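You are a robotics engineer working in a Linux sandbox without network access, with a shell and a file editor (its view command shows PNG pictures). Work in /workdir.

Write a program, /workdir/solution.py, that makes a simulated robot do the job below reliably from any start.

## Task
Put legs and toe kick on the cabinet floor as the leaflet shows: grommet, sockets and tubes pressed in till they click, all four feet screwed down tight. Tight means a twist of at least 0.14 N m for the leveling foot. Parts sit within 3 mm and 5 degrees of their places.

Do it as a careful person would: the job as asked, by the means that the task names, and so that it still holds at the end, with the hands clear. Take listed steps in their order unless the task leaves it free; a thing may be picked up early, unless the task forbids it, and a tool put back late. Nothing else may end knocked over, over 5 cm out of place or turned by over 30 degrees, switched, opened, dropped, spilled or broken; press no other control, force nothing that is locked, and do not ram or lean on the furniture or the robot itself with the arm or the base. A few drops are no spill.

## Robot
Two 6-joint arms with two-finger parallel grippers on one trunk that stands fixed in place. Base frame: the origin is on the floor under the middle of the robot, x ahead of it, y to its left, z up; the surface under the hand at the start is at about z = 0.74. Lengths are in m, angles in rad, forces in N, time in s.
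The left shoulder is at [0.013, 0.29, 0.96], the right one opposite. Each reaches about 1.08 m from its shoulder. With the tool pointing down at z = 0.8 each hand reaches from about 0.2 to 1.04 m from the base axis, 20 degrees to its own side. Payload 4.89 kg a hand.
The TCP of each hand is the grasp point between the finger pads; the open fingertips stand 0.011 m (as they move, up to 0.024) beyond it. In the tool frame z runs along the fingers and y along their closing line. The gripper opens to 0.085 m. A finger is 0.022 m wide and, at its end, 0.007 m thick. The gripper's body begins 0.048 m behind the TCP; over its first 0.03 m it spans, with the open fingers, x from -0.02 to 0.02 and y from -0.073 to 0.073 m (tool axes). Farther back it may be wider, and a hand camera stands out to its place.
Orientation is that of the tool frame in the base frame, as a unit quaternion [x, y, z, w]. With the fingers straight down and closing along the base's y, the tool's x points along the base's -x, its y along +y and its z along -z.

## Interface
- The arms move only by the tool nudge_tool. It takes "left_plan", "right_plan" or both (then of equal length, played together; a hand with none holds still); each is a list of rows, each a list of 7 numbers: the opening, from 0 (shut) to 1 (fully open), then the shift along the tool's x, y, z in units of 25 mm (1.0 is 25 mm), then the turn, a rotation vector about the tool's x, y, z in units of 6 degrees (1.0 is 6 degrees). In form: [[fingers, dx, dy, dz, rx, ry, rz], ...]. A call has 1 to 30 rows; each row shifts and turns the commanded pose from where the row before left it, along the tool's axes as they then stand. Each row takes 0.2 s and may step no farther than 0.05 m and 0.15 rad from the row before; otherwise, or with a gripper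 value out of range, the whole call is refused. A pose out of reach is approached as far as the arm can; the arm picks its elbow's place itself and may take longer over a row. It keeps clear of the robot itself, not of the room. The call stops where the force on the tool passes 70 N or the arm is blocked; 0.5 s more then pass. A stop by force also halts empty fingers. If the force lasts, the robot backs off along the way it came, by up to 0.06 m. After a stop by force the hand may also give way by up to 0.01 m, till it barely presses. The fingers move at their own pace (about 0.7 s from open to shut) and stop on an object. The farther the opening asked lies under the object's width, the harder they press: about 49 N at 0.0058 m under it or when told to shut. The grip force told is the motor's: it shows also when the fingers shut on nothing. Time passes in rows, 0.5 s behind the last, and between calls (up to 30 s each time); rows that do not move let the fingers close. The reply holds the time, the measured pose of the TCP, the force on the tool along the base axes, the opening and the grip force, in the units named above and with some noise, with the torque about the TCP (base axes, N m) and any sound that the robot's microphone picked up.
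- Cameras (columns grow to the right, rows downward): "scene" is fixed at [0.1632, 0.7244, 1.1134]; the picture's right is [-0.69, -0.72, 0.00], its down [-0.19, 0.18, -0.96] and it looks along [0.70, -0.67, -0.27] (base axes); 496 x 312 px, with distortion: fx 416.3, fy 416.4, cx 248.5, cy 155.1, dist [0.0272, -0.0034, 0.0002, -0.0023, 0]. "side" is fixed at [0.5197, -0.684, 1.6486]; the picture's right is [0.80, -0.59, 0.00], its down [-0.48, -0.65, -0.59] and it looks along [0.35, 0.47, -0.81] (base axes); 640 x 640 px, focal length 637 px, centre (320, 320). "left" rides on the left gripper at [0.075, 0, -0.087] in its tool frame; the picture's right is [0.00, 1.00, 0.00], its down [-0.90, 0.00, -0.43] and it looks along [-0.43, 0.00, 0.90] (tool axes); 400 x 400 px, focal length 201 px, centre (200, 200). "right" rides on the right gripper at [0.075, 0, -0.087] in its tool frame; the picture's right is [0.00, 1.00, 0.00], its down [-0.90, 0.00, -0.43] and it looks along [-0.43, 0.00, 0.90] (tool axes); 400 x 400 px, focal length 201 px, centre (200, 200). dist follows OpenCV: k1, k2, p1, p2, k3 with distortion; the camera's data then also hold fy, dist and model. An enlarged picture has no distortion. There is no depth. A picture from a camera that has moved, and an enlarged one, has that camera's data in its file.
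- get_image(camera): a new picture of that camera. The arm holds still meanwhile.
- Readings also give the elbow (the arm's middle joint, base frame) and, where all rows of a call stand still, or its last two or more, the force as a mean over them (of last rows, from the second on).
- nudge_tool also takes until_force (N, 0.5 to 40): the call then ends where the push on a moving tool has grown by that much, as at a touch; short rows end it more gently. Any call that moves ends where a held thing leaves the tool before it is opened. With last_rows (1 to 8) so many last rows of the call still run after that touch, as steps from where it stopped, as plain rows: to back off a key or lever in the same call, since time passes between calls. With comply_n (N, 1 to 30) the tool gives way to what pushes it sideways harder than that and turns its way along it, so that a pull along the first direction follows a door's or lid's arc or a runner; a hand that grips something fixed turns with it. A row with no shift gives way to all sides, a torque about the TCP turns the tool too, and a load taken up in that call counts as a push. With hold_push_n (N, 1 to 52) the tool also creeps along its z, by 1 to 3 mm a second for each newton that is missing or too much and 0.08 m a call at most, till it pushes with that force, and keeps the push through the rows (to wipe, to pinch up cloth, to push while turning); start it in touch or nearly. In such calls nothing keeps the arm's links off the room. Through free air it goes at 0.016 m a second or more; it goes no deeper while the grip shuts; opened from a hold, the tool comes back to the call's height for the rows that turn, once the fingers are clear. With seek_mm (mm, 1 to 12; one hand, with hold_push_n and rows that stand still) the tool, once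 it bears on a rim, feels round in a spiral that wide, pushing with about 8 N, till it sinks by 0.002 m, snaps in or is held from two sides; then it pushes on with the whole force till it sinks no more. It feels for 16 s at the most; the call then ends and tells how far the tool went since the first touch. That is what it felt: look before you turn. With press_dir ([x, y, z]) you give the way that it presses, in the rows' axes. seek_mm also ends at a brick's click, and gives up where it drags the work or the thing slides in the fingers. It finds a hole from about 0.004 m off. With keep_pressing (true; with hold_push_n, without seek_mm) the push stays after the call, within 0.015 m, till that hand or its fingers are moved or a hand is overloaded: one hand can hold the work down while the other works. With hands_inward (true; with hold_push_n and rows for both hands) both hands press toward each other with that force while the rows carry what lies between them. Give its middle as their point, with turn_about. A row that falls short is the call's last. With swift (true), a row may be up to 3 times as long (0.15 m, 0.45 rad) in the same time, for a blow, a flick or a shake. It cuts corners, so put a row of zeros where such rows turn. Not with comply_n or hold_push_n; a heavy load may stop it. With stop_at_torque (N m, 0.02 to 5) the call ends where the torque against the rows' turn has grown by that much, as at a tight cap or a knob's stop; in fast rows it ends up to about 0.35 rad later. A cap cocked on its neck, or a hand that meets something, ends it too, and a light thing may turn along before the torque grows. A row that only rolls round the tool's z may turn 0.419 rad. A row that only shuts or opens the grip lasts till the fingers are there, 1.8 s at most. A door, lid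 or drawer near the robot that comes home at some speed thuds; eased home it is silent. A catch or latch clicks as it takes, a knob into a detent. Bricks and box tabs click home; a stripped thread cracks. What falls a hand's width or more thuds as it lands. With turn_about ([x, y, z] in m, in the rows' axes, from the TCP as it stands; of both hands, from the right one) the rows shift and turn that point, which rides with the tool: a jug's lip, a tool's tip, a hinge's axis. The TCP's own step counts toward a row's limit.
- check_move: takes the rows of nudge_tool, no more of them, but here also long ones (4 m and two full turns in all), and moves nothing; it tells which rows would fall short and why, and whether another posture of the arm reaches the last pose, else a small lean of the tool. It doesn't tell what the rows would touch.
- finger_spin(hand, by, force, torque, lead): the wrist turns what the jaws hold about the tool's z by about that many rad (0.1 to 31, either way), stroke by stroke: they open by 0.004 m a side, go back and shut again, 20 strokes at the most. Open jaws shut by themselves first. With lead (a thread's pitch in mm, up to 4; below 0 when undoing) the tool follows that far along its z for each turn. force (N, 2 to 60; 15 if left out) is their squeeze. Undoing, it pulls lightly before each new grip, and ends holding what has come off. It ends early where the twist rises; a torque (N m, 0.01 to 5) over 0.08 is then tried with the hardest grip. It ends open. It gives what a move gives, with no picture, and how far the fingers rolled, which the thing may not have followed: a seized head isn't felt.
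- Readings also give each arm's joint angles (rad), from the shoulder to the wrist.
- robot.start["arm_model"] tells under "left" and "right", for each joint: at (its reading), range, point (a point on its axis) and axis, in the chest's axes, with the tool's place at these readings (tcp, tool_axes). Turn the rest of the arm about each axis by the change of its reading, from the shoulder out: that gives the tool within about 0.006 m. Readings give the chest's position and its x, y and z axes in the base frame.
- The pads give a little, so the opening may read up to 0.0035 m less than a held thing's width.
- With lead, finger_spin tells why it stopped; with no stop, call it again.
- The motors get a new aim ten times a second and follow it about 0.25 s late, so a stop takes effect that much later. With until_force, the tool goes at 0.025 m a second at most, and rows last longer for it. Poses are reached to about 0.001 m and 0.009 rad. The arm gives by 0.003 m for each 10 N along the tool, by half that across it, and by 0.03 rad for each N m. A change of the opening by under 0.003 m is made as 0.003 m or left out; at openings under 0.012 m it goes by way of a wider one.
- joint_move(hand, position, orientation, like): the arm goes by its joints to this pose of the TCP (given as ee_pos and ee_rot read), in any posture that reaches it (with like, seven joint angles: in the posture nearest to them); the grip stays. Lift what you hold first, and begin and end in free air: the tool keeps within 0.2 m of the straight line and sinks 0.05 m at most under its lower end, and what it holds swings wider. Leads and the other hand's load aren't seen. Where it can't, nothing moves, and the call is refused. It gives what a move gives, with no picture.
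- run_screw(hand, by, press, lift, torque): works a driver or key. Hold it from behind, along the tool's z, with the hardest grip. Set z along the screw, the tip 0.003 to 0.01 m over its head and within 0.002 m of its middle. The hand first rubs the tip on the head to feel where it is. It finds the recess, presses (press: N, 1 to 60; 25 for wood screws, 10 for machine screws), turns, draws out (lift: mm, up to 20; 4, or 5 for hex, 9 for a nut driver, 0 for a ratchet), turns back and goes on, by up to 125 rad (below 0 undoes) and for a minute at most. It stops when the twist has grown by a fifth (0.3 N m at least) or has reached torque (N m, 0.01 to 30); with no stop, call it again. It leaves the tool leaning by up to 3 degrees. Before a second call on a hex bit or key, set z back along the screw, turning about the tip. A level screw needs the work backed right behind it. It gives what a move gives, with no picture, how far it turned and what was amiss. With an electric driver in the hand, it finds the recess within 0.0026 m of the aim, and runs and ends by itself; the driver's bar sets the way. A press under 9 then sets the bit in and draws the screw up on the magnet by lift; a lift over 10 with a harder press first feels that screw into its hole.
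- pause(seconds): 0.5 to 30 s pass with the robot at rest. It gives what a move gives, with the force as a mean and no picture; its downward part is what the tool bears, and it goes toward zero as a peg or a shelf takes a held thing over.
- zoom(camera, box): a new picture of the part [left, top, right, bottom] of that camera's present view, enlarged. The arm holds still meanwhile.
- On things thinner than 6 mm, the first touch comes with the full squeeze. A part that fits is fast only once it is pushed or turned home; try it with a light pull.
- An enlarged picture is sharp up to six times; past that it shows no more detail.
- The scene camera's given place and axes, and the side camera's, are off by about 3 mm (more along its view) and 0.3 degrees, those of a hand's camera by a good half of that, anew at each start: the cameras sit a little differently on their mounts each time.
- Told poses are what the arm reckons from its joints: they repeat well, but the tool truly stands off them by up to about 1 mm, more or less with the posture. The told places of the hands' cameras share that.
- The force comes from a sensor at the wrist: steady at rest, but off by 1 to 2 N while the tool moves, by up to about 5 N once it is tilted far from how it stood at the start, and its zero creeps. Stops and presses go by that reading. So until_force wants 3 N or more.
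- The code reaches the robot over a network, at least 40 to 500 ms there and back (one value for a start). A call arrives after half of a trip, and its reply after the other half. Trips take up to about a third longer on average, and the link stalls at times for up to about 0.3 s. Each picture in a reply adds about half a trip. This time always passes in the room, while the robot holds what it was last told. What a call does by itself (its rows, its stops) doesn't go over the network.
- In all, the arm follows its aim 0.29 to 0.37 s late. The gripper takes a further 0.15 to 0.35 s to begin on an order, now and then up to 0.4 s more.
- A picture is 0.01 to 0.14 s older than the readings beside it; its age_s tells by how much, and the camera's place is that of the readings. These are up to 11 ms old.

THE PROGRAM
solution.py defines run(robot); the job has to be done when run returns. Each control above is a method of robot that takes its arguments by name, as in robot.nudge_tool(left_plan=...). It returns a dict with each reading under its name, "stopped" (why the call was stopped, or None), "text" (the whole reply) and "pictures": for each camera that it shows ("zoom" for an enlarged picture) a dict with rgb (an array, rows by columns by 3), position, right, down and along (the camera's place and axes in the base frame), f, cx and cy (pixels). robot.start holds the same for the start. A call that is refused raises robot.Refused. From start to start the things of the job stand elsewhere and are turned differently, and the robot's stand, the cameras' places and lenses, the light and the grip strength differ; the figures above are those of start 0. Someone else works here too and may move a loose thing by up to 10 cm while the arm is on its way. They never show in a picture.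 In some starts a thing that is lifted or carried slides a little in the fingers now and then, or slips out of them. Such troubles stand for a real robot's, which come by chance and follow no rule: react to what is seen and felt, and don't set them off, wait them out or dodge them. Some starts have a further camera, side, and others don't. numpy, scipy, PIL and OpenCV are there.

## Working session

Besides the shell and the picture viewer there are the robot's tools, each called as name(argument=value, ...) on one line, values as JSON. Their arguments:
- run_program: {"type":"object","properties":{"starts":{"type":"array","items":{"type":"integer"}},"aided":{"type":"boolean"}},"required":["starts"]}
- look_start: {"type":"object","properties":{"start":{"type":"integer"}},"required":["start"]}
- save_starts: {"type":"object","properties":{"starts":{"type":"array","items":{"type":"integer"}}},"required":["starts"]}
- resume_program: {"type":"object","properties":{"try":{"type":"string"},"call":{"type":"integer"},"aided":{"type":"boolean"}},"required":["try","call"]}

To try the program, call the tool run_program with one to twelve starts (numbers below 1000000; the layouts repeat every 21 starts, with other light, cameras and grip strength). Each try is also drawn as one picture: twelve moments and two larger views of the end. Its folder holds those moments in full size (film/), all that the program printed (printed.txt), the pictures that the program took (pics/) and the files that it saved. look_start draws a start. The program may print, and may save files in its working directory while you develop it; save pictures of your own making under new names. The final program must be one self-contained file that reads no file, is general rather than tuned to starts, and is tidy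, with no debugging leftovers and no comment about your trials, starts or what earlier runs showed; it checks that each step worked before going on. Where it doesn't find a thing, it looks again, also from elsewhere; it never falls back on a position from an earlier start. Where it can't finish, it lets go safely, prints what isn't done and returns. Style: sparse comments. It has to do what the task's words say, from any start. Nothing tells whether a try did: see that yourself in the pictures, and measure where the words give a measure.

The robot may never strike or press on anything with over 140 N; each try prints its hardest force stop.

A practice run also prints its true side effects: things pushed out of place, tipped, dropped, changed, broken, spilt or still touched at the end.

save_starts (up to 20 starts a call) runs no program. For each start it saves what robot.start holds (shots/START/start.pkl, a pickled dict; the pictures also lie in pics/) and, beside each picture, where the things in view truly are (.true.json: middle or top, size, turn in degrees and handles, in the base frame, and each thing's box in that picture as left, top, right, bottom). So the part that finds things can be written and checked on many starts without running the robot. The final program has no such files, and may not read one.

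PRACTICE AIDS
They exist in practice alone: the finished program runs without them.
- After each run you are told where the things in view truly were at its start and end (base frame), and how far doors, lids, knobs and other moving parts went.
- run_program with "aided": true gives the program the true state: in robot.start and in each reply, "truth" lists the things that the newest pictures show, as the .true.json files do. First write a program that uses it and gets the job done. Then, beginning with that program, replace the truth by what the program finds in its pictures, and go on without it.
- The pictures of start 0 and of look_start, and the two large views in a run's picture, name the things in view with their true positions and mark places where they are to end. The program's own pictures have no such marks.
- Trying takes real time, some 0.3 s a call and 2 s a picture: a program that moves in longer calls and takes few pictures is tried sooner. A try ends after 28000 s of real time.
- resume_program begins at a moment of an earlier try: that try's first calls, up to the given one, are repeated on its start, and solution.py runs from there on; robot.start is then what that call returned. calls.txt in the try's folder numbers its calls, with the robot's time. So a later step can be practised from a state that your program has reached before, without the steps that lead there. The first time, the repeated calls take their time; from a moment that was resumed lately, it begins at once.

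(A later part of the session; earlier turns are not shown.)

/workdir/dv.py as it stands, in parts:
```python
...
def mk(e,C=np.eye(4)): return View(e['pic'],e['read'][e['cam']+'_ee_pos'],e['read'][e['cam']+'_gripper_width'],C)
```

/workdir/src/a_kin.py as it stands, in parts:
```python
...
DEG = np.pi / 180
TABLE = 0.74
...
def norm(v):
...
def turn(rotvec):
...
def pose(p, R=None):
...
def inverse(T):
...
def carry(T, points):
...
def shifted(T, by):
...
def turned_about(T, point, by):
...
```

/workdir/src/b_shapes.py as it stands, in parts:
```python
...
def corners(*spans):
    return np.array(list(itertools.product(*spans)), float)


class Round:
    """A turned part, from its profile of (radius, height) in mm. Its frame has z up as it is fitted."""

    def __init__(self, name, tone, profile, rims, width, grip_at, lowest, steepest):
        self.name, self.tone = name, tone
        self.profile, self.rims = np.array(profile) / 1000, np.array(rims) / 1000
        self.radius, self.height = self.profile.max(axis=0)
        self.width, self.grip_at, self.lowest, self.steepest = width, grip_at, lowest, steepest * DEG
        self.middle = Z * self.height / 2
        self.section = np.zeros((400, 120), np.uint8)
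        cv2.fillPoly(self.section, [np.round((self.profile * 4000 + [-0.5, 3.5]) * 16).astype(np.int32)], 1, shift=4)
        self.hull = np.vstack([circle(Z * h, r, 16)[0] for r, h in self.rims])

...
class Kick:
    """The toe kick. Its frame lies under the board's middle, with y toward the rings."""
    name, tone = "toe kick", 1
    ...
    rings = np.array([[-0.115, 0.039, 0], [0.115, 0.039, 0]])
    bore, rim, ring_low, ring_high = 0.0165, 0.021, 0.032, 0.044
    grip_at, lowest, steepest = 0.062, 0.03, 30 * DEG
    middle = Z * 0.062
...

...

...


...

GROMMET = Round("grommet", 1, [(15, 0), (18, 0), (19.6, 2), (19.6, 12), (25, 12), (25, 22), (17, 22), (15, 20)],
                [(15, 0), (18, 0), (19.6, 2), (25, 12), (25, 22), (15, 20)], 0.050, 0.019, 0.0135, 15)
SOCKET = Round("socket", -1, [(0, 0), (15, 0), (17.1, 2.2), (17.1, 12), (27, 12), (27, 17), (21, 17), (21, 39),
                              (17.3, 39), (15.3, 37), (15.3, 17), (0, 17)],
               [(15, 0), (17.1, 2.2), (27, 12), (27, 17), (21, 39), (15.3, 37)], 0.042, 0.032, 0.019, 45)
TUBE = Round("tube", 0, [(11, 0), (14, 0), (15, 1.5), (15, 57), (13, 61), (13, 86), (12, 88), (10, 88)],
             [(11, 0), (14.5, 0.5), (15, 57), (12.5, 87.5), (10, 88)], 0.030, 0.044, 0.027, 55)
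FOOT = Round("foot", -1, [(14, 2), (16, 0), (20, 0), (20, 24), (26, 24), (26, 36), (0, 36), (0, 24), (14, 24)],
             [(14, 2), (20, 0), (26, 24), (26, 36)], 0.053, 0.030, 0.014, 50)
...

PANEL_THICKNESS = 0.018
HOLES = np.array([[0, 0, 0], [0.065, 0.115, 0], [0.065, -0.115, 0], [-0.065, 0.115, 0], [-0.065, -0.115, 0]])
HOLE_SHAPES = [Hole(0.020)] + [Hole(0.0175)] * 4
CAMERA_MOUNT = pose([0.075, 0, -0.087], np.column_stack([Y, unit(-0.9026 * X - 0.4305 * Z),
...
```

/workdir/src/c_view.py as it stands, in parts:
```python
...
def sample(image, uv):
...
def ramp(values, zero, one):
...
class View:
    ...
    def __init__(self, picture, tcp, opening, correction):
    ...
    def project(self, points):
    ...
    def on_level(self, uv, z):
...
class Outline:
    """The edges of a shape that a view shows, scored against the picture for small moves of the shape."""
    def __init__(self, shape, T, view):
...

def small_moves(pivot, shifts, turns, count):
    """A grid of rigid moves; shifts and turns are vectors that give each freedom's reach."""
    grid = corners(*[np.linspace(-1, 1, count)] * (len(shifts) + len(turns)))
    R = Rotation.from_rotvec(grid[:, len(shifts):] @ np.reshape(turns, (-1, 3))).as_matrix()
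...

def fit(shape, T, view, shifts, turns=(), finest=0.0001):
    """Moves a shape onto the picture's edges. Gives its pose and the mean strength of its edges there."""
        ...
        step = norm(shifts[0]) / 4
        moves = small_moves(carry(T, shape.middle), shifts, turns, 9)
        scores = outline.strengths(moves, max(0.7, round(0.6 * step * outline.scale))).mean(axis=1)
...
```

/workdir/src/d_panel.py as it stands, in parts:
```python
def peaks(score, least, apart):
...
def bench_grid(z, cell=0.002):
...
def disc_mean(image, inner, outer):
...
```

View /workdir/view/a.png

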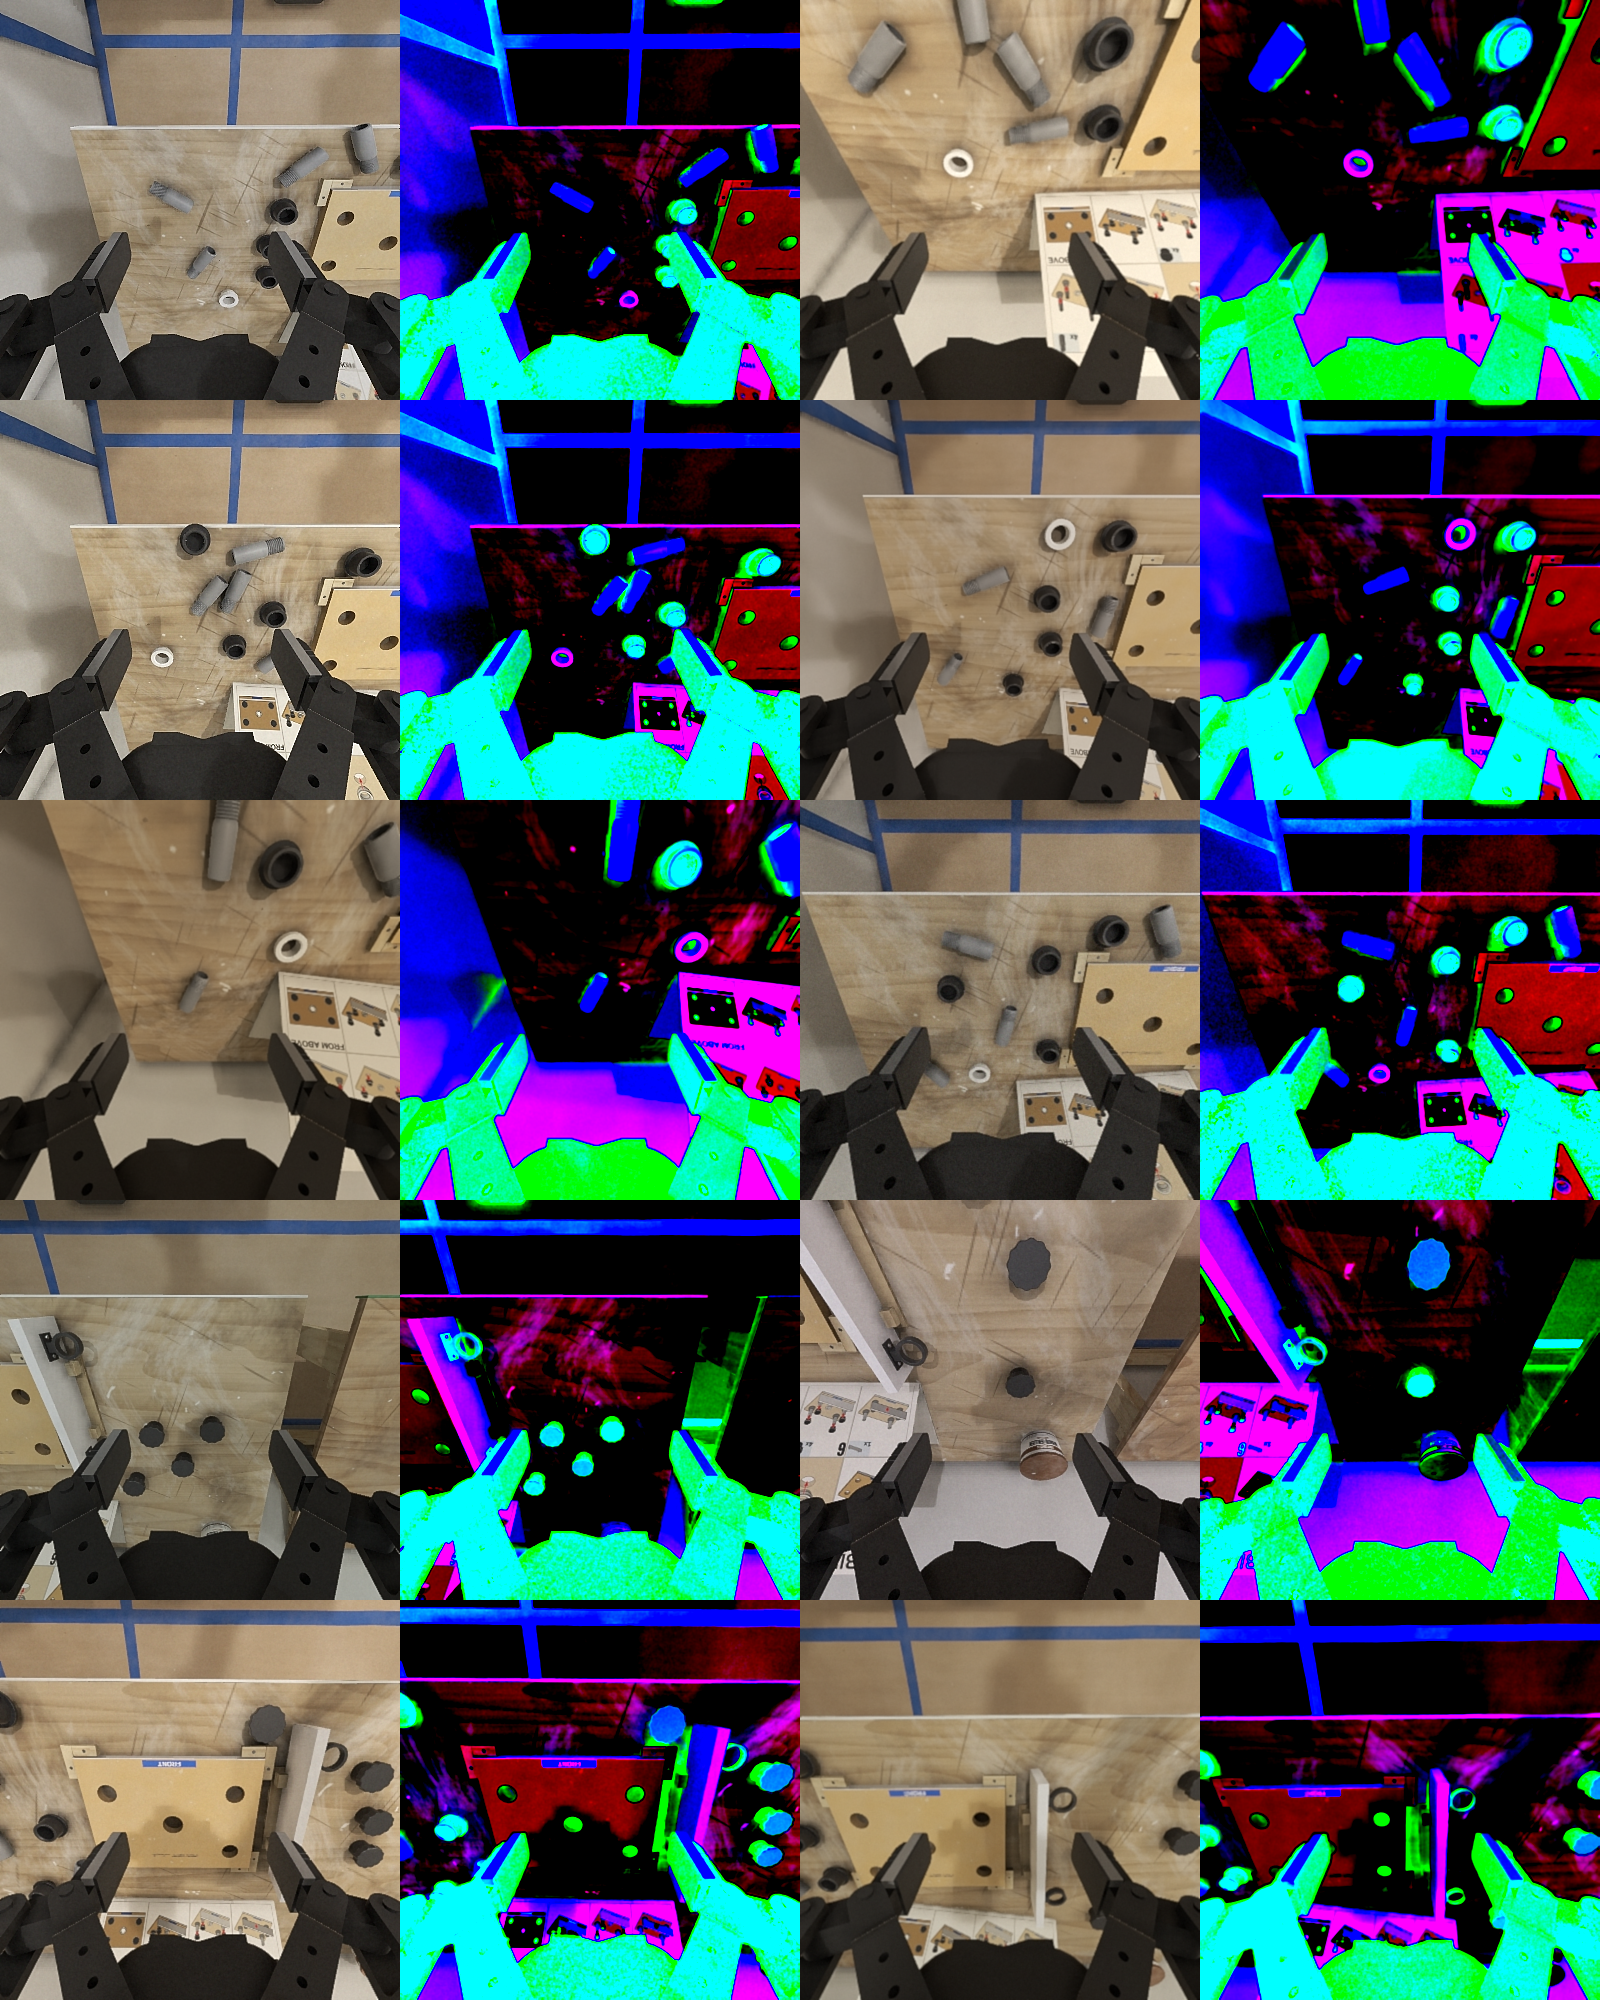

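```bash
cd /workdir; cat > src/e_find.py <<'E'


def over_panel(panel, points, margin=0.0):
    return np.all(np.abs(carry(inverse(panel), points) - PANEL_MIDDLE)[..., :2] < PANEL_HALF[:2] + margin, axis=-1)


def paints(view, panel):
    """Maps of how well each pixel matches dark (-1), grey (0) and white (1) plastic, judged against the wood."""
    uv = corners(np.arange(5, 400, 6), np.arange(5, 400, 6))
    ground = view.on_level(uv, TABLE)
    usable = (sample(view.free, uv) > 0.99) & over_panel(panel, ground, [0.1, 0.45])
    on_panel = over_panel(panel, ground)[usable]
    tint = view.tint - np.median(sample(view.tint, uv)[usable] + 0.18 * on_panel)
    light = view.light - np.median(sample(view.light, uv)[usable] - 0.12 * on_panel)
    plain = ramp(tint, 0.07, 0.17) * ramp(tint, 0.75, 0.55)
    return {-1: np.maximum(plain * ramp(light, -0.3, -0.6), ramp(light, -0.85, -1.2)),
            0: plain * ramp(light, -1.2, -0.9) * ramp(light, 0.55, 0.3),
            1: plain * ramp(light, -0.2, 0.05)}


def resting(shape, rest, where, yaw):
    """A turned part lying in one of its rests, its middle over a point of the ground."""
    tilt = shape.rests[rest]
    T = pose(where, turn(Z * yaw) @ turn(Y * tilt))
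    return shifted(T, -(T[:3, :3] @ shape.middle) * [1, 1, 0] - Z * (shape.hull @ T[2, :3]).min())


def upright(T):
    return abs(T[2, 2]) > 0.97


def spot_round(shape, rest, where, view, paint):
    """The best fit of a turned part near a point, as (merit, pose)."""
    tries = []
    for yaw in [0] if upright(resting(shape, rest, where, 0)) else np.arange(8) * np.pi / 4:
        T = resting(shape, rest, where, yaw)
        turns = [] if upright(T) else [0.35 * Z]
        moves = small_moves(where, [0.021 * X, 0.021 * Y], turns, [11, 11, 5][:2 + len(turns)])
        scores = Outline(shape, T, view).contrast(moves, paint)
        tries.append((scores.max(), moves[scores.argmax()] @ T))
    score, T = max(tries, key=lambda t: t[0])
    if score < 0.35:
        return 0, T
    starts = [T] if upright(T) else [T, turned_about(T, carry(T, shape.middle), np.pi * Z)]
    fits = [fit(shape, T, view, [0.006 * X, 0.006 * Y], [] if upright(T) else [0.16 * Z], 0.00025) for T in starts]
    return max(((merit(shape, T, view, paint, strength), T) for T, strength in fits), key=lambda t: t[0])


def merit(shape, T, view, paint, strength):
    outline = Outline(shape, T, view)
    contrast = outline.contrast(np.eye(4)[None], paint)[0]
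    merit.debug = contrast, strength
    return 0 if outline.seen.mean() < 0.6 or contrast < 0.35 else contrast + strength


def find_rounds(view, panel, wanted, tumbled):
    """The turned parts in a view, as (shape, pose). wanted tells which points of the bench to search."""
    paint = paints(view, panel)
    grid = bench_grid(TABLE + 0.02)
    uv = view.project(grid)
    seen = sample(view.free, uv) * (np.linalg.norm(grid - view.eye, axis=2) < 0.55)
    plastic = sample(np.maximum.reduce(list(paint.values())), uv) * seen
    blobs = cv2.GaussianBlur(plastic, (0, 0), 7) - 0.8 * disc_mean(plastic, 25, 30)
    found = []
    for i, j in peaks(blobs * seen, 0.22, 13)[:25]:
        where = grid[i, j] * [1, 1, 0] + Z * (panel[2, 3] if over_panel(panel, grid[i, j]) else TABLE)
        if not wanted(where):
            continue
        for shape in (GROMMET, SOCKET, TUBE, FOOT):
            if sample(paint[shape.tone], uv[i - min(i, 8):i + 9, j - min(j, 8):j + 9]).mean() > 0.2:
                for rest in range(len(shape.rests) if tumbled else 1):
                    score, T = spot_round(shape, rest, where, view, paint[shape.tone])
                    found.append((score - 0.04 * (rest > 0), shape, T))
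    find_rounds.debug = found
    kept = []
    for score, shape, T in sorted(found, key=lambda f: -f[0]):
        if score > 1.0 and not any(overlap(shape, T, *other[:2]) for other in kept):
            kept.append((shape, T, score))
    return kept


def overlap(shape, T, other, U):
    core = [carry(frame, np.linspace(0.25, 0.75, 5)[:, None] * 2 * s.middle) for s, frame in ((shape, T), (other, U))]
    return np.linalg.norm(core[0][:, None] - core[1], axis=2).min() < 0.024
E
python3 - <<'E'
s=open('/workdir/src/b_shapes.py').read()
s=s.replace("def __init__(self, name, tone, profile, rims, width, grip_at, lowest, steepest):\n        self.name, self.tone = name, tone","def __init__(self, name, tone, rests, profile, rims, width, grip_at, lowest, steepest):\n        self.name, self.tone, self.rests = name, tone, np.array(rests) * DEG")
s=s.replace('''GROMMET = Round("grommet", 1, [(15, 0), (18, 0), (19.6, 2), (19.6, 12), (25, 12), (25, 22), (17, 22), (15, 20)],
                [(15, 0), (18, 0), (19.6, 2), (25, 12), (25, 22), (15, 20)]''','''GROMMET = Round("grommet", 1, (0, 180, 90), [(15.7, 0), (18, 0), (19.6, 2), (19.6, 12), (25, 12), (25, 22), (17.7, 22), (15.7, 20)],
                [(15.7, 0), (18, 0), (19.6, 2), (25, 12), (25, 22), (15.7, 20)]''')
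s=s.replace('"socket", -1, ','"socket", -1, (0, 180, 105), ').replace('"tube", 0, ','"tube", 0, (90, 0, 180), ').replace('"foot", -1, ','"foot", -1, (0, 180, 76), ')
s=s.replace("PANEL_THICKNESS = 0.018\n","PANEL_THICKNESS = 0.018\nPANEL_MIDDLE, PANEL_HALF = np.array([-0.01, 0, -0.009]), np.array([0.12, 0.16, 0.009])\n")
s=s.replace("bore, rim, ring_low, ring_high = 0.0165, 0.021, 0.032, 0.044","bore, rim, ring_low, ring_high = 0.0168, 0.0215, 0.032, 0.044")
open('/workdir/src/b_shapes.py','w').write(s)
s=open('/workdir/src/c_view.py').read()
s=s.replace('''def small_moves(pivot, shifts, turns, count):''','''def small_moves(pivot, shifts, turns, counts):''').replace("grid = corners(*[np.linspace(-1, 1, count)] * (len(shifts) + len(turns)))","grid = corners(*[np.linspace(-1, 1, count) for count in counts])").replace("small_moves(carry(T, shape.middle), shifts, turns, 9)","small_moves(carry(T, shape.middle), shifts, turns, [9] * (len(shifts) + len(turns)))")
open('/workdir/src/c_view.py','w').write(s)
s=open('/workdir/src/b_shapes.py').read()
s=s.replace('''    return np.array(list(itertools.product(*spans)), float)''','''    return np.stack(np.meshgrid(*spans, indexing="ij"), axis=-1).reshape(-1, len(spans)).astype(float)''')
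open('/workdir/src/b_shapes.py','w').write(s)
E
cat > t2.py <<'E'
from dv import *
import time,sys
CAL=pickle.load(open('cal.pkl','rb'))
NAME={'pipe grommet':GROMMET,'leg socket':SOCKET,'leg tube':TUBE,'leveling foot':FOOT}
tumbled=len(sys.argv)>2
res=[];t0=time.time();n=0
for s in eval(sys.argv[1]):
    L=pickle.load(open(f'runs/009_start{s}/log.pkl','rb'))
    TR={tuple(t['centre']):t for e in L['log'] for t in e['truth'] if t['name'] in NAME}.values()
    cnt={tuple(t['centre']):0 for t in TR}
    for i in (0,1,2,3,4,5,6,9,10,11,12,13):
        e=L['log'][i]; C,P=CAL[s,e['cam']]; v=mk(e,C); n+=1
        F=find_rounds(v,P,lambda p:True,tumbled)
        for sh,T,sc in F:
            m=carry(T,sh.middle); t=min(TR,key=lambda t:norm(m[:2]-t['centre'][:2])); d=norm(m[:2]-t['centre'][:2])
            dy=(np.degrees(np.arctan2(T[1,2],T[0,2]))-t['yaw']+180)%360-180 if sh is TUBE else 0
            ok=NAME[t['name']] is sh and d<0.006 and abs(dy)<10 and abs(np.degrees(np.arccos(T[2,2]))-t['tilt'])<5
            res.append((ok,sh.name,sc,d,abs(dy),norm(m-v.eye)))
            if ok: cnt[tuple(t['centre'])]+=1
            else: print(s,i,'BAD',sh.name,round(T[2,2],1),round(sc,2),m.round(3),'near',t['name'],round(d,3),round(dy),'dist',round(norm(m-v.eye),2))
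    print(s,'counts',sorted(cnt.values()))
for nm in ('grommet','socket','tube','foot'):
    r=np.array([x[2:] for x in res if x[0] and x[1]==nm]); print(nm,len(r),'score',np.percentile(r[:,0],[0,10,50,90]).round(2),'err',(np.percentile(r[:,1],[50,90,100])*1000).round(1),np.percentile(r[:,2],[50,90,100]).round(1))
print((time.time()-t0)/n)
E
python3 t2.py 2,3,4,5,7 > o1.txt & python3 t2.py 9,10,13,16,18 > o2.txt; wait; cat o1.txt o2.txt
```

```text
2 0 BAD tube 0.0 1.37 [0.811 0.187 0.755] near leveling foot 0.129 25 dist 0.48
2 2 BAD tube 0.0 1.21 [1.151 0.235 0.755] near leveling foot 0.266 144 dist 0.5
2 2 BAD tube 0.0 1.14 [1.255 0.547 0.755] near leveling foot 0.335 -86 dist 0.56
2 3 BAD foot 1.0 1.85 [ 0.7   -0.015  0.758] near leg socket 0.005 0 dist 0.35
2 3 BAD tube 0.0 1.09 [1.034 0.246 0.755] near leveling foot 0.183 -122 dist 0.54
2 4 BAD tube 0.0 1.22 [0.679 0.122 0.755] near leveling foot 0.023 -137 dist 0.31
2 5 BAD tube 0.0 1.37 [ 1.105 -0.104  0.755] near leg socket 0.197 83 dist 0.42
2 5 BAD tube 0.0 1.07 [0.689 0.14  0.755] near leveling foot 0.025 118 dist 0.32
2 6 BAD tube 0.0 1.32 [ 0.638 -0.006  0.755] near leg socket 0.066 57 dist 0.36
2 6 BAD foot 1.0 1.18 [ 0.974 -0.248  0.758] near leg socket 0.011 0 dist 0.41
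2 9 BAD tube 0.0 1.07 [0.949 0.317 0.755] near leveling foot 0.092 -113 dist 0.47
2 10 BAD tube 0.0 1.58 [ 1.104 -0.098  0.755] near leg socket 0.201 81 dist 0.54
2 11 BAD foot 1.0 2.12 [ 0.699 -0.023  0.758] near leg socket 0.005 0 dist 0.35
2 11 BAD tube 0.0 1.56 [ 0.6   -0.349  0.755] near leg tube 0.164 -128 dist 0.42
2 12 BAD tube 0.0 1.11 [1.127 0.07  0.755] near leg socket 0.359 79 dist 0.47
2 13 BAD tube 0.0 1.1 [1.125 0.053 0.755] near leg socket 0.342 80 dist 0.42
2 13 BAD tube 0.0 1.05 [1.138 0.141 0.755] near leveling foot 0.328 -38 dist 0.46
2 counts [1, 1, 1, 2, 2, 3, 4, 4, 5, 5, 6, 7, 7]
3 0 BAD tube 0.0 1.1 [0.732 0.144 0.755] near leveling foot 0.173 -108 dist 0.47
3 1 BAD tube 0.0 2.03 [ 0.834 -0.576  0.755] near leg tube 0.001 -179 dist 0.46
3 1 BAD foot 1.0 1.77 [ 0.716 -0.32   0.758] near leg socket 0.005 0 dist 0.39
3 1 BAD tube 0.0 1.31 [ 0.756 -0.055  0.773] near leg socket 0.116 4 dist 0.52
3 2 BAD tube 0.0 1.27 [1.254 0.467 0.755] near leveling foot 0.219 -57 dist 0.55
3 2 BAD tube 0.0 1.01 [1.048 0.108 0.755] near leveling foot 0.247 -78 dist 0.5
3 3 BAD tube 0.0 1.5 [1.054 0.03  0.755] near leveling foot 0.316 -128 dist 0.55
3 3 BAD tube 0.0 1.32 [1.009 0.178 0.755] near leveling foot 0.169 -40 dist 0.51
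3 3 BAD tube 0.0 1.25 [0.906 0.185 0.755] near leveling foot 0.117 137 dist 0.44
3 3 BAD tube 0.0 1.12 [0.807 0.196 0.755] near leveling foot 0.119 -44 dist 0.39
3 4 BAD tube 0.0 1.01 [1.066 0.031 0.755] near leveling foot 0.32 -145 dist 0.42
3 5 BAD tube 0.0 1.38 [1.056 0.029 0.755] near leveling foot 0.317 -125 dist 0.36
3 5 BAD foot 1.0 1.12 [ 0.724 -0.307  0.758] near leg socket 0.009 0 dist 0.45
3 6 BAD tube 0.0 1.23 [ 1.065 -0.276  0.755] near leg socket 0.152 -166 dist 0.44
3 6 BAD tube 0.0 1.21 [1.055 0.026 0.755] near leveling foot 0.319 -125 dist 0.38
3 9 BAD grommet 1.0 1.04 [1.18  0.095 0.751] near leveling foot 0.287 0 dist 0.49
3 10 BAD tube 0.0 1.75 [ 1.066 -0.304  0.755] near leg tube 0.15 174 dist 0.42
3 10 BAD tube 0.0 1.35 [ 1.141 -0.332  0.755] near leg tube 0.217 -94 dist 0.47
3 10 BAD grommet 1.0 1.15 [ 1.195 -0.13   0.751] near leg socket 0.312 0 dist 0.58
3 11 BAD foot 1.0 1.77 [ 0.703 -0.158  0.758] near leg socket 0.003 0 dist 0.34
3 12 BAD tube 0.0 1.14 [ 1.056 -0.002  0.755] near leg socket 0.297 -169 dist 0.4
3 13 BAD tube 0.0 1.26 [ 0.604 -0.038  0.755] near leg socket 0.158 -76 dist 0.38
3 13 BAD tube 0.0 1.21 [1.055 0.025 0.755] near leveling foot 0.32 -126 dist 0.37
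3 13 BAD tube 0.0 1.15 [1.156 0.036 0.755] near leveling foot 0.335 -95 dist 0.44
3 counts [1, 1, 1, 1, 2, 2, 2, 2, 3, 3, 6, 6, 6]
4 0 BAD tube 0.0 1.14 [0.725 0.197 0.755] near leveling foot 0.151 102 dist 0.45
4 0 BAD tube 0.0 1.02 [0.826 0.224 0.755] near leveling foot 0.173 -177 dist 0.47
4 1 BAD foot 1.0 2.52 [ 0.66  -0.427  0.758] near leg socket 0.002 0 dist 0.36
4 2 BAD tube 0.0 1.3 [1.25  0.515 0.755] near leveling foot 0.275 -107 dist 0.55
4 2 BAD grommet 1.0 1.28 [1.068 0.046 0.751] near leveling foot 0.31 0 dist 0.56
4 2 BAD tube 0.0 1.17 [1.031 0.195 0.755] near leveling foot 0.157 -16 dist 0.45
4 3 BAD tube 0.0 1.14 [0.753 0.26  0.755] near leveling foot 0.1 164 dist 0.39
4 3 BAD foot 1.0 1.09 [ 0.812 -0.268  0.758] near leg socket 0.003 0 dist 0.53
4 4 BAD tube 0.0 1.05 [1.072 0.042 0.755] near leveling foot 0.315 84 dist 0.42
4 5 BAD tube 0.0 1.59 [1.059 0.038 0.755] near leg tube 0.311 126 dist 0.36
4 5 BAD tube 0.0 1.58 [ 1.132 -0.146  0.755] near leg tube 0.226 99 dist 0.46
4 5 BAD tube 0.0 1.19 [ 1.069 -0.149  0.755] near leg tube 0.17 171 dist 0.43
4 6 BAD tube 0.0 1.05 [ 1.044 -0.148  0.755] near leg tube 0.15 -50 dist 0.4
4 6 BAD tube 0.0 1.01 [ 1.037 -0.229  0.755] near leg tube 0.109 -49 dist 0.43
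4 9 BAD tube 0.0 1.26 [ 1.044 -0.149  0.755] near leg tube 0.15 -49 dist 0.36
4 9 BAD tube 0.0 1.07 [1.059 0.034 0.755] near leg tube 0.308 124 dist 0.36
4 9 BAD tube 0.0 1.07 [ 0.621 -0.014  0.755] near leg socket 0.139 90 dist 0.36
4 10 BAD foot 1.0 2.06 [ 0.888 -0.346  0.758] near leg socket 0.004 0 dist 0.33
4 10 BAD tube 0.0 1.63 [ 1.031 -0.291  0.755] near leg tube 0.112 128 dist 0.4
4 10 BAD tube 0.0 1.16 [ 1.038 -0.224  0.755] near leg tube 0.111 127 dist 0.43
4 10 BAD tube 0.0 1.11 [ 1.095 -0.323  0.755] near leg tube 0.183 -124 dist 0.43
4 10 BAD tube 0.0 1.08 [ 1.05  -0.071  0.755] near leg tube 0.212 124 dist 0.53
4 10 BAD tube 0.0 1.03 [ 1.043 -0.15   0.755] near leg tube 0.148 123 dist 0.47
4 11 BAD foot 1.0 2.19 [ 0.701 -0.125  0.758] near leg socket 0.003 0 dist 0.34
4 11 BAD tube 0.0 1.31 [ 1.05  -0.045  0.755] near leg tube 0.234 125 dist 0.54
4 12 BAD tube 0.0 1.27 [1.057 0.036 0.755] near leg tube 0.308 124 dist 0.41
4 12 BAD tube 0.0 1.09 [ 1.082 -0.022  0.755] near leg tube 0.27 16 dist 0.42
4 13 BAD tube 0.0 1.32 [1.058 0.035 0.755] near leg tube 0.309 124 dist 0.37
4 13 BAD tube 0.0 1.05 [ 0.602 -0.006  0.755] near leg socket 0.157 -149 dist 0.37
4 counts [0, 0, 1, 2, 2, 2, 2, 2, 2, 3, 5, 6, 7]
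5 0 BAD tube 0.0 1.03 [0.753 0.127 0.755] near leveling foot 0.229 -141 dist 0.49
5 1 BAD foot 1.0 1.62 [ 0.707 -0.243  0.758] near leg socket 0.007 0 dist 0.41
5 1 BAD tube 0.0 1.2 [ 0.758 -0.053  0.773] near leg socket 0.19 1 dist 0.53
5 2 BAD tube 0.0 1.29 [1.032 0.14  0.755] near leveling foot 0.207 149 dist 0.47
5 2 BAD tube 0.0 1.29 [1.256 0.47  0.755] near leveling foot 0.192 75 dist 0.55
5 2 BAD tube 0.0 1.18 [1.132 0.171 0.755] near leveling foot 0.178 51 dist 0.51
5 2 BAD foot 1.0 1.13 [1.018 0.193 0.758] near leveling foot 0.158 0 dist 0.43
5 3 BAD tube 0.0 1.44 [1.054 0.194 0.755] near leveling foot 0.162 -29 dist 0.55
5 3 BAD tube 0.0 1.36 [0.924 0.185 0.755] near leveling foot 0.119 103 dist 0.45
5 3 BAD tube 0.0 1.22 [0.799 0.18  0.755] near leveling foot 0.159 -72 dist 0.38
5 4 BAD tube 0.0 1.3 [0.761 0.212 0.755] near leveling foot 0.167 -69 dist 0.36
5 4 BAD tube 0.0 1.2 [ 1.083 -0.108  0.755] near leg socket 0.195 -136 dist 0.44
5 5 BAD tube 0.0 1.44 [ 1.08  -0.124  0.755] near leg socket 0.181 -136 dist 0.41
5 5 BAD tube 0.0 1.09 [ 1.142 -0.196  0.755] near leg socket 0.19 113 dist 0.48
5 6 BAD tube 0.0 1.23 [ 0.637 -0.044  0.755] near leg socket 0.204 6 dist 0.36
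5 6 BAD tube 0.0 1.03 [0.719 0.197 0.755] near leveling foot 0.21 41 dist 0.41
5 9 BAD tube 0.0 1.22 [ 0.596 -0.038  0.755] near leg socket 0.228 -16 dist 0.35
5 9 BAD tube 0.0 1.06 [1.125 0.119 0.755] near leveling foot 0.229 43 dist 0.46
5 10 BAD foot 1.0 1.59 [ 0.942 -0.505  0.758] near leg socket 0.005 0 dist 0.34
5 10 BAD grommet 1.0 1.1 [ 1.082 -0.138  0.751] near leg socket 0.171 0 dist 0.5
5 10 BAD tube 0.0 1.07 [ 1.104 -0.167  0.755] near leg socket 0.169 -40 dist 0.5
5 11 BAD foot 1.0 1.7 [ 0.707 -0.232  0.758] near leg socket 0.005 0 dist 0.36
5 11 BAD grommet 1.0 1.47 [ 1.079 -0.151  0.751] near leg socket 0.16 0 dist 0.57
5 12 BAD tube 0.0 1.23 [ 1.082 -0.11   0.755] near leg socket 0.193 -135 dist 0.41
5 13 BAD tube 0.0 1.84 [ 1.077 -0.128  0.755] near leg socket 0.175 45 dist 0.35
5 13 BAD tube 0.0 1.28 [ 0.603 -0.036  0.755] near leg socket 0.226 -82 dist 0.38
5 13 BAD tube 0.0 1.21 [ 0.637 -0.099  0.755] near leg socket 0.154 7 dist 0.35
5 13 BAD tube 0.0 1.05 [ 1.091 -0.055  0.755] near leg socket 0.243 47 dist 0.37
5 counts [1, 1, 1, 1, 1, 2, 2, 3, 3, 3, 4, 5, 6]
7 0 BAD tube 0.0 1.24 [0.657 0.307 0.755] near leveling foot 0.142 99 dist 0.39
7 1 BAD foot 1.0 1.75 [ 0.767 -0.331  0.758] near leg socket 0.005 0 dist 0.4
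7 1 BAD tube 0.0 1.2 [ 0.484 -0.617  0.755] near leg tube 0.305 126 dist 0.43
7 2 BAD grommet 1.0 1.33 [1.209 0.543 0.751] near leveling foot 0.252 0 dist 0.53
7 2 BAD tube 0.0 1.31 [1.093 0.1   0.755] near leveling foot 0.143 105 dist 0.53
7 2 BAD tube 0.0 1.29 [0.917 0.222 0.755] near leveling foot 0.086 -116 dist 0.39
7 3 BAD tube 0.0 1.29 [0.655 0.349 0.755] near leveling foot 0.113 -93 dist 0.42
7 5 BAD tube 0.0 1.26 [1.082 0.023 0.755] near leveling foot 0.203 -80 dist 0.39
7 5 BAD tube 0.0 1.01 [0.588 0.023 0.755] near leveling foot 0.094 41 dist 0.37
7 6 BAD tube 0.0 1.42 [ 1.05  -0.209  0.755] near leg tube 0.072 2 dist 0.46
7 9 BAD tube 0.0 1.47 [ 0.587 -0.024  0.755] near leveling foot 0.138 41 dist 0.37
7 10 BAD tube 0.0 1.61 [ 1.047 -0.221  0.755] near leg tube 0.074 176 dist 0.44
7 10 BAD tube 0.0 1.18 [ 1.059 -0.152  0.755] near leg tube 0.085 173 dist 0.48
7 11 BAD foot 1.0 1.83 [ 0.653 -0.214  0.758] near leg socket 0.005 0 dist 0.35
7 11 BAD tube 0.0 1.2 [ 0.728 -0.427  0.755] near leg tube 0.022 180 dist 0.48
7 11 BAD tube 0.0 1.15 [ 1.058 -0.145  0.755] near leg tube 0.087 180 dist 0.55
7 12 BAD tube 0.0 1.13 [1.082 0.02  0.755] near leveling foot 0.206 -81 dist 0.42
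7 12 BAD tube 0.0 1.02 [1.094 0.104 0.755] near leveling foot 0.14 -82 dist 0.44
7 13 BAD tube 0.0 1.32 [ 0.588 -0.025  0.755] near leveling foot 0.138 41 dist 0.37
7 13 BAD tube 0.0 1.16 [1.093 0.098 0.755] near leveling foot 0.144 -80 dist 0.42
7 counts [1, 1, 1, 2, 2, 2, 2, 2, 2, 2, 4, 5, 8]
grommet 8 score [2.29 2.36 2.54 2.63] err [0.8 1.3 1.4] [0. 0. 0.]
socket 73 score [1.24 1.42 1.61 1.91] err [0.7 1.7 2.9] [0. 0. 0.]
tube 60 score [1.47 1.74 2.01 2.14] err [0.9 1.7 3.5] [0.4 1.4 4.1]
foot 44 score [1.51 1.61 1.82 2.14] err [0.8 1.6 1.9] [0. 0. 0.]
1.3953367590904235
9 0 BAD tube 0.0 1.44 [0.689 0.294 0.755] near leveling foot 0.155 138 dist 0.39
9 0 BAD tube 0.0 1.15 [0.822 0.291 0.755] near leveling foot 0.136 -126 dist 0.44
9 0 BAD tube 0.0 1.14 [0.927 0.29  0.755] near leveling foot 0.131 56 dist 0.5
9 1 BAD foot 1.0 1.88 [ 0.691 -0.398  0.758] near leg socket 0.004 0 dist 0.37
9 1 BAD tube 0.0 1.65 [ 1.04  -0.43   0.755] near leg tube 0.008 2 dist 0.57
9 1 BAD foot 1.0 1.13 [ 0.641 -0.098  0.758] near leg socket 0.009 0 dist 0.48
9 2 BAD tube 0.0 1.19 [0.821 0.289 0.755] near leveling foot 0.138 51 dist 0.33
9 2 BAD tube 0.0 1.19 [1.194 0.568 0.755] near leveling foot 0.283 -10 dist 0.52
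9 2 BAD tube 0.0 1.18 [1.067 0.094 0.755] near leg tube 0.353 39 dist 0.52
9 2 BAD tube 0.0 1.14 [1.188 0.703 0.755] near leveling foot 0.328 -69 dist 0.57
9 3 BAD foot 1.0 2.09 [0.649 0.038 0.758] near leg socket 0.004 0 dist 0.33
9 3 BAD tube 0.0 1.36 [0.689 0.3   0.755] near leveling foot 0.15 120 dist 0.39
9 3 BAD tube 0.0 1.28 [1.068 0.099 0.755] near leg tube 0.357 -146 dist 0.55
9 3 BAD tube 0.0 1.01 [ 1.047 -0.06   0.755] near pipe grommet 0.229 -151 dist 0.56
9 4 BAD tube 0.0 1.81 [ 1.022 -0.224  0.755] near pipe grommet 0.083 -155 dist 0.46
9 4 BAD tube 0.0 1.28 [ 1.154 -0.063  0.755] near pipe grommet 0.288 -3 dist 0.49
9 4 BAD tube 0.0 1.1 [1.083 0.106 0.755] near leveling foot 0.367 -68 dist 0.42
9 5 BAD tube 0.0 1.36 [1.065 0.08  0.755] near leg tube 0.341 -145 dist 0.37
9 5 BAD tube 0.0 1.35 [0.587 0.095 0.755] near leg socket 0.087 -127 dist 0.36
9 5 BAD tube 0.0 1.05 [ 0.619 -0.097  0.755] near leg socket 0.025 -129 dist 0.4
9 6 BAD tube 0.0 1.09 [0.564 0.084 0.755] near leg socket 0.099 -60 dist 0.37
9 9 BAD tube 0.0 1.68 [0.588 0.013 0.755] near leg socket 0.066 48 dist 0.36
9 9 BAD tube 0.0 1.14 [1.068 0.097 0.755] near leg tube 0.356 38 dist 0.39
9 9 BAD tube 0.0 1.01 [1.149 0.153 0.755] near leveling foot 0.373 68 dist 0.46
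9 10 BAD tube 0.0 1.24 [ 1.024 -0.207  0.755] near pipe grommet 0.094 -159 dist 0.43
9 10 BAD tube 0.0 1.17 [ 1.05  -0.268  0.755] near pipe grommet 0.097 -67 dist 0.42
9 10 BAD grommet 1.0 1.03 [ 1.173 -0.156  0.751] near pipe grommet 0.247 0 dist 0.55
9 11 BAD foot 1.0 1.96 [ 0.642 -0.091  0.758] near leg socket 0.002 0 dist 0.33
9 11 BAD tube 0.0 1.19 [ 1.021 -0.229  0.755] near pipe grommet 0.079 -161 dist 0.53
9 12 BAD tube 0.0 1.58 [0.643 0.018 0.755] near leg socket 0.019 -150 dist 0.29
9 12 BAD foot 1.0 1.22 [ 0.646 -0.084  0.758] near leg socket 0.006 0 dist 0.31
9 12 BAD tube 0.0 1.16 [1.067 0.096 0.755] near leg tube 0.354 -147 dist 0.44
9 13 BAD tube 0.0 1.27 [1.059 0.045 0.755] near leg tube 0.311 -146 dist 0.38
9 13 BAD tube 0.0 1.14 [0.588 0.004 0.755] near leg socket 0.069 -128 dist 0.35
9 counts [1, 1, 1, 2, 2, 2, 3, 3, 3, 3, 5, 5, 8]
10 0 BAD tube 0.0 1.33 [0.653 0.103 0.755] near leveling foot 0.187 -158 dist 0.48
10 0 BAD socket 1.0 1.21 [0.691 0.148 0.76 ] near leveling foot 0.129 0 dist 0.46
10 1 BAD tube 0.0 2.04 [ 1.019 -0.335  0.755] near leg socket 0.118 -20 dist 0.55
10 1 BAD foot 1.0 1.86 [ 0.697 -0.34   0.758] near leg socket 0.005 0 dist 0.38
10 1 BAD foot 1.0 1.64 [ 0.751 -0.514  0.758] near leg socket 0.004 0 dist 0.4
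10 1 BAD tube 0.0 1.34 [ 0.55  -0.711  0.755] near leg tube 0.265 -74 dist 0.47
10 2 BAD tube 0.0 1.55 [1.199 0.421 0.755] near leveling foot 0.262 -2 dist 0.5
10 3 BAD tube 0.0 1.89 [0.678 0.141 0.755] near leveling foot 0.142 -86 dist 0.34
10 3 BAD tube 0.0 1.77 [0.976 0.105 0.755] near leveling foot 0.137 -92 dist 0.48
10 3 BAD tube 0.0 1.47 [0.854 0.119 0.755] near leveling foot 0.155 -89 dist 0.4
10 3 BAD tube 0.0 1.36 [0.762 0.131 0.755] near leveling foot 0.118 -89 dist 0.36
10 3 BAD tube 0.0 1.23 [ 0.991 -0.029  0.755] near leveling foot 0.267 14 dist 0.51
10 4 BAD tube 0.0 1.01 [ 1.038 -0.208  0.755] near leg socket 0.17 -149 dist 0.44
10 6 BAD tube 0.0 1.34 [ 1.018 -0.32   0.755] near leg socket 0.114 160 dist 0.44
10 6 BAD tube 0.0 1.2 [ 0.991 -0.021  0.755] near leveling foot 0.259 -170 dist 0.38
10 6 BAD tube 0.0 1.07 [ 1.008 -0.211  0.755] near leg socket 0.146 -18 dist 0.39
10 9 BAD tube 0.0 1.35 [ 0.553 -0.049  0.755] near leg tube 0.13 149 dist 0.37
10 10 BAD tube 0.0 1.91 [ 1.019 -0.335  0.755] near leg socket 0.117 -19 dist 0.38
10 10 BAD tube 0.0 1.33 [ 1.135 -0.356  0.755] near pipe grommet 0.196 110 dist 0.45
10 10 BAD tube 0.0 1.19 [ 1.105 -0.216  0.755] near leg socket 0.223 99 dist 0.47
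10 10 BAD tube 0.0 1.04 [ 1.    -0.1    0.755] near leg socket 0.233 155 dist 0.48
10 11 BAD foot 1.0 1.47 [ 0.65  -0.228  0.758] near leg socket 0.006 0 dist 0.35
10 11 BAD tube 0.0 1.18 [ 0.988 -0.005  0.755] near leveling foot 0.243 -173 dist 0.5
10 11 BAD tube 0.0 1.09 [0.678 0.167 0.755] near leveling foot 0.123 96 dist 0.43
10 12 BAD tube 0.0 1.39 [ 0.992 -0.022  0.755] near leveling foot 0.26 -171 dist 0.36
10 12 BAD tube 0.0 1.0 [ 0.672 -0.116  0.755] near leg tube 0.028 -23 dist 0.3
10 13 BAD foot 1.0 1.43 [ 0.66  -0.23   0.758] near leg socket 0.011 0 dist 0.33
10 13 BAD tube 0.0 1.15 [0.999 0.004 0.755] near leveling foot 0.234 -10 dist 0.36
10 13 BAD tube 0.0 1.07 [ 0.996 -0.073  0.755] near leg socket 0.257 -18 dist 0.33
10 13 BAD tube 0.0 1.02 [ 0.588 -0.093  0.755] near leg tube 0.075 -121 dist 0.37
10 counts [0, 1, 1, 2, 2, 2, 2, 2, 3, 3, 3, 6, 8]
13 0 BAD tube 0.0 1.29 [0.67  0.116 0.755] near leveling foot 0.275 77 dist 0.48
13 1 BAD foot 1.0 1.99 [ 0.639 -0.446  0.758] near leg socket 0.001 0 dist 0.36
13 2 BAD tube 0.0 1.25 [1.093 0.159 0.755] near leveling foot 0.135 58 dist 0.5
13 2 BAD foot 1.0 1.25 [0.908 0.197 0.758] near leveling foot 0.115 0 dist 0.39
13 2 BAD tube 0.0 1.21 [1.2   0.468 0.755] near leveling foot 0.274 -104 dist 0.5
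13 2 BAD tube 0.0 1.2 [0.946 0.154 0.755] near leveling foot 0.121 -88 dist 0.43
13 2 BAD tube 0.0 1.11 [1.131 0.605 0.755] near leveling foot 0.294 158 dist 0.49
13 3 BAD tube 0.0 1.5 [0.665 0.177 0.755] near leveling foot 0.237 80 dist 0.34
13 3 BAD tube 0.0 1.43 [0.941 0.196 0.755] near leveling foot 0.09 149 dist 0.47
13 4 BAD tube 0.0 1.29 [ 1.076 -0.156  0.755] near leg socket 0.102 8 dist 0.46
13 4 BAD tube 0.0 1.11 [1.086 0.067 0.755] near leveling foot 0.21 -130 dist 0.46
13 5 BAD tube 0.0 1.59 [ 1.075 -0.174  0.755] near leg socket 0.087 -177 dist 0.43
13 9 BAD tube 0.0 1.33 [ 0.586 -0.06   0.755] near leg socket 0.219 97 dist 0.37
13 9 BAD tube 0.0 1.09 [1.088 0.066 0.755] near leveling foot 0.211 -133 dist 0.43
13 10 BAD tube 0.0 1.25 [ 1.106 -0.215  0.755] near leg socket 0.093 95 dist 0.48
13 10 BAD tube 0.0 1.2 [ 1.077 -0.157  0.755] near leg socket 0.101 -174 dist 0.49
13 11 BAD tube 0.0 1.45 [ 0.912 -0.468  0.755] near leg tube 0.01 -3 dist 0.57
13 12 BAD tube 0.0 1.27 [ 1.077 -0.16   0.755] near leg socket 0.099 0 dist 0.43
13 13 BAD tube 0.0 1.18 [ 1.083 -0.04   0.755] near leg socket 0.209 180 dist 0.39
13 13 BAD tube 0.0 1.1 [ 0.587 -0.062  0.755] near leg socket 0.217 97 dist 0.37
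13 13 BAD tube 0.0 1.08 [1.091 0.115 0.755] near leveling foot 0.169 -128 dist 0.44
13 counts [0, 1, 2, 2, 2, 2, 2, 2, 3, 3, 3, 4, 6]
16 0 BAD socket 1.0 1.39 [0.978 0.272 0.76 ] near leveling foot 0.189 0 dist 0.54
16 0 BAD tube 0.0 1.33 [0.738 0.17  0.755] near leg socket 0.154 122 dist 0.46
16 1 BAD tube 0.0 1.24 [ 0.483 -0.62   0.755] near leg tube 0.27 52 dist 0.43
16 2 BAD tube 0.0 1.39 [0.976 0.224 0.755] near leveling foot 0.237 61 dist 0.4
16 2 BAD grommet 1.0 1.33 [1.21  0.542 0.751] near leveling foot 0.209 0 dist 0.53
16 2 BAD tube 0.0 1.08 [1.044 0.05  0.755] near leg tube 0.163 -153 dist 0.54
16 3 BAD foot 1.0 2.17 [0.643 0.05  0.758] near leg socket 0.002 0 dist 0.33
16 3 BAD tube 0.0 1.04 [ 1.04  -0.043  0.755] near leg tube 0.079 -156 dist 0.55
16 3 BAD grommet 1.0 1.02 [1.048 0.222 0.751] near leveling foot 0.235 0 dist 0.55
16 4 BAD tube 0.0 1.22 [ 1.145 -0.047  0.755] near leg tube 0.166 -71 dist 0.47
16 4 BAD tube 0.0 1.12 [1.142 0.104 0.755] near leg tube 0.258 176 dist 0.48
16 5 BAD tube 0.0 1.59 [ 1.041 -0.107  0.755] near leg tube 0.052 18 dist 0.39
16 5 BAD tube 0.0 1.26 [ 1.125 -0.204  0.755] near leg socket 0.15 21 dist 0.48
16 5 BAD tube 0.0 1.24 [1.041 0.1   0.755] near leg tube 0.21 -159 dist 0.35
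16 6 BAD grommet 1.0 1.09 [ 1.05  -0.134  0.751] near leg tube 0.068 0 dist 0.43
16 6 BAD foot 1.0 1.06 [0.571 0.038 0.758] near leg socket 0.074 0 dist 0.37
16 9 BAD tube 0.0 1.61 [ 0.587 -0.023  0.755] near leg socket 0.092 15 dist 0.36
16 9 BAD tube 0.0 1.42 [ 1.041 -0.092  0.755] near leg tube 0.053 17 dist 0.36
16 9 BAD tube 0.0 1.02 [ 1.075 -0.036  0.755] near leg tube 0.109 103 dist 0.38
16 10 BAD foot 1.0 1.96 [ 0.857 -0.347  0.758] near leg socket 0.006 0 dist 0.32
16 10 BAD tube 0.0 1.44 [ 1.041 -0.118  0.755] near leg tube 0.054 18 dist 0.49
16 11 BAD foot 1.0 2.07 [ 0.649 -0.127  0.758] near leg socket 0.002 0 dist 0.33
16 11 BAD tube 0.0 1.87 [ 0.81  -0.456  0.755] near leg tube 0.001 179 dist 0.52
16 11 BAD tube 0.0 1.63 [ 0.987 -0.105  0.755] near leg tube 0.002 179 dist 0.49
16 11 BAD tube 0.0 1.29 [1.038 0.009 0.755] near leg tube 0.124 13 dist 0.54
16 12 BAD tube 0.0 1.87 [ 0.989 -0.104  0.755] near leg tube 0.0 179 dist 0.37
16 12 BAD tube 0.0 1.04 [1.046 0.136 0.755] near leg tube 0.246 4 dist 0.42
16 13 BAD tube 0.0 1.31 [ 0.587 -0.025  0.755] near leg socket 0.093 19 dist 0.37
16 13 BAD grommet 1.0 1.12 [1.147 0.138 0.751] near leg tube 0.289 0 dist 0.47
16 counts [1, 2, 2, 2, 2, 2, 2, 3, 3, 5, 5, 5, 6]
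18 0 BAD tube 0.0 1.43 [0.695 0.254 0.755] near leveling foot 0.07 117 dist 0.41
18 0 BAD tube 0.0 1.06 [0.775 0.251 0.755] near leveling foot 0.134 -67 dist 0.44
18 1 BAD tube 0.0 1.11 [ 0.485 -0.593  0.755] near leg tube 0.34 -106 dist 0.42
18 2 BAD tube 0.0 1.48 [1.197 0.566 0.755] near leveling foot 0.319 93 dist 0.52
18 2 BAD tube 0.0 1.17 [1.182 0.276 0.755] near leveling foot 0.327 163 dist 0.51
18 2 BAD tube 0.0 1.06 [1.073 0.076 0.755] near leg tube 0.26 -68 dist 0.54
18 2 BAD tube 0.0 1.05 [1.075 0.166 0.755] near leveling foot 0.328 81 dist 0.48
18 2 BAD tube 0.0 1.03 [1.18  0.707 0.755] near leveling foot 0.382 179 dist 0.57
18 3 BAD tube 0.0 1.32 [0.7   0.292 0.755] near leveling foot 0.104 106 dist 0.39
18 4 BAD tube 0.0 1.18 [ 1.072 -0.075  0.755] near leg tube 0.132 111 dist 0.43
18 5 BAD tube 0.0 1.62 [ 1.07  -0.085  0.755] near leg tube 0.124 107 dist 0.42
18 5 BAD tube 0.0 1.24 [0.556 0.034 0.755] near leveling foot 0.191 99 dist 0.4
18 6 BAD tube 0.0 1.1 [0.642 0.292 0.755] near leveling foot 0.092 -135 dist 0.42
18 6 BAD tube 0.0 1.07 [0.945 0.295 0.755] near leveling foot 0.156 128 dist 0.43
18 9 BAD tube 0.0 1.72 [0.588 0.014 0.755] near leveling foot 0.196 15 dist 0.36
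18 10 BAD tube 0.0 1.54 [ 1.07  -0.093  0.755] near leg tube 0.118 107 dist 0.52
18 11 BAD foot 1.0 2.26 [ 0.633 -0.2    0.758] near leg socket 0.004 0 dist 0.34
18 11 BAD grommet 1.0 1.42 [ 1.075 -0.109  0.751] near leg tube 0.113 0 dist 0.56
18 12 BAD tube 0.0 1.07 [1.08  0.158 0.755] near leveling foot 0.338 -118 dist 0.46
18 13 BAD tube 0.0 1.35 [1.072 0.055 0.755] near leg tube 0.241 103 dist 0.39
18 13 BAD tube 0.0 1.23 [1.076 0.218 0.755] near leveling foot 0.286 -106 dist 0.45
18 13 BAD tube 0.0 1.13 [0.588 0.004 0.755] near leveling foot 0.205 15 dist 0.36
18 counts [1, 2, 2, 2, 2, 2, 2, 2, 3, 3, 4, 5, 8]
grommet 15 score [1.92 2.11 2.44 2.64] err [0.6 1.4 1.6] [0. 0. 0.]
socket 64 score [1.26 1.43 1.76 1.95] err [1.  1.5 2.2] [0. 0. 0.]
tube 56 score [1.57 1.83 2.03 2.19] err [0.9 1.4 2.9] [0.4 1.4 3.6]
foot 49 score [1.16 1.72 1.99 2.17] err [1.  2.1 2.4] [0. 0. 0.]
1.5275479555130005
```

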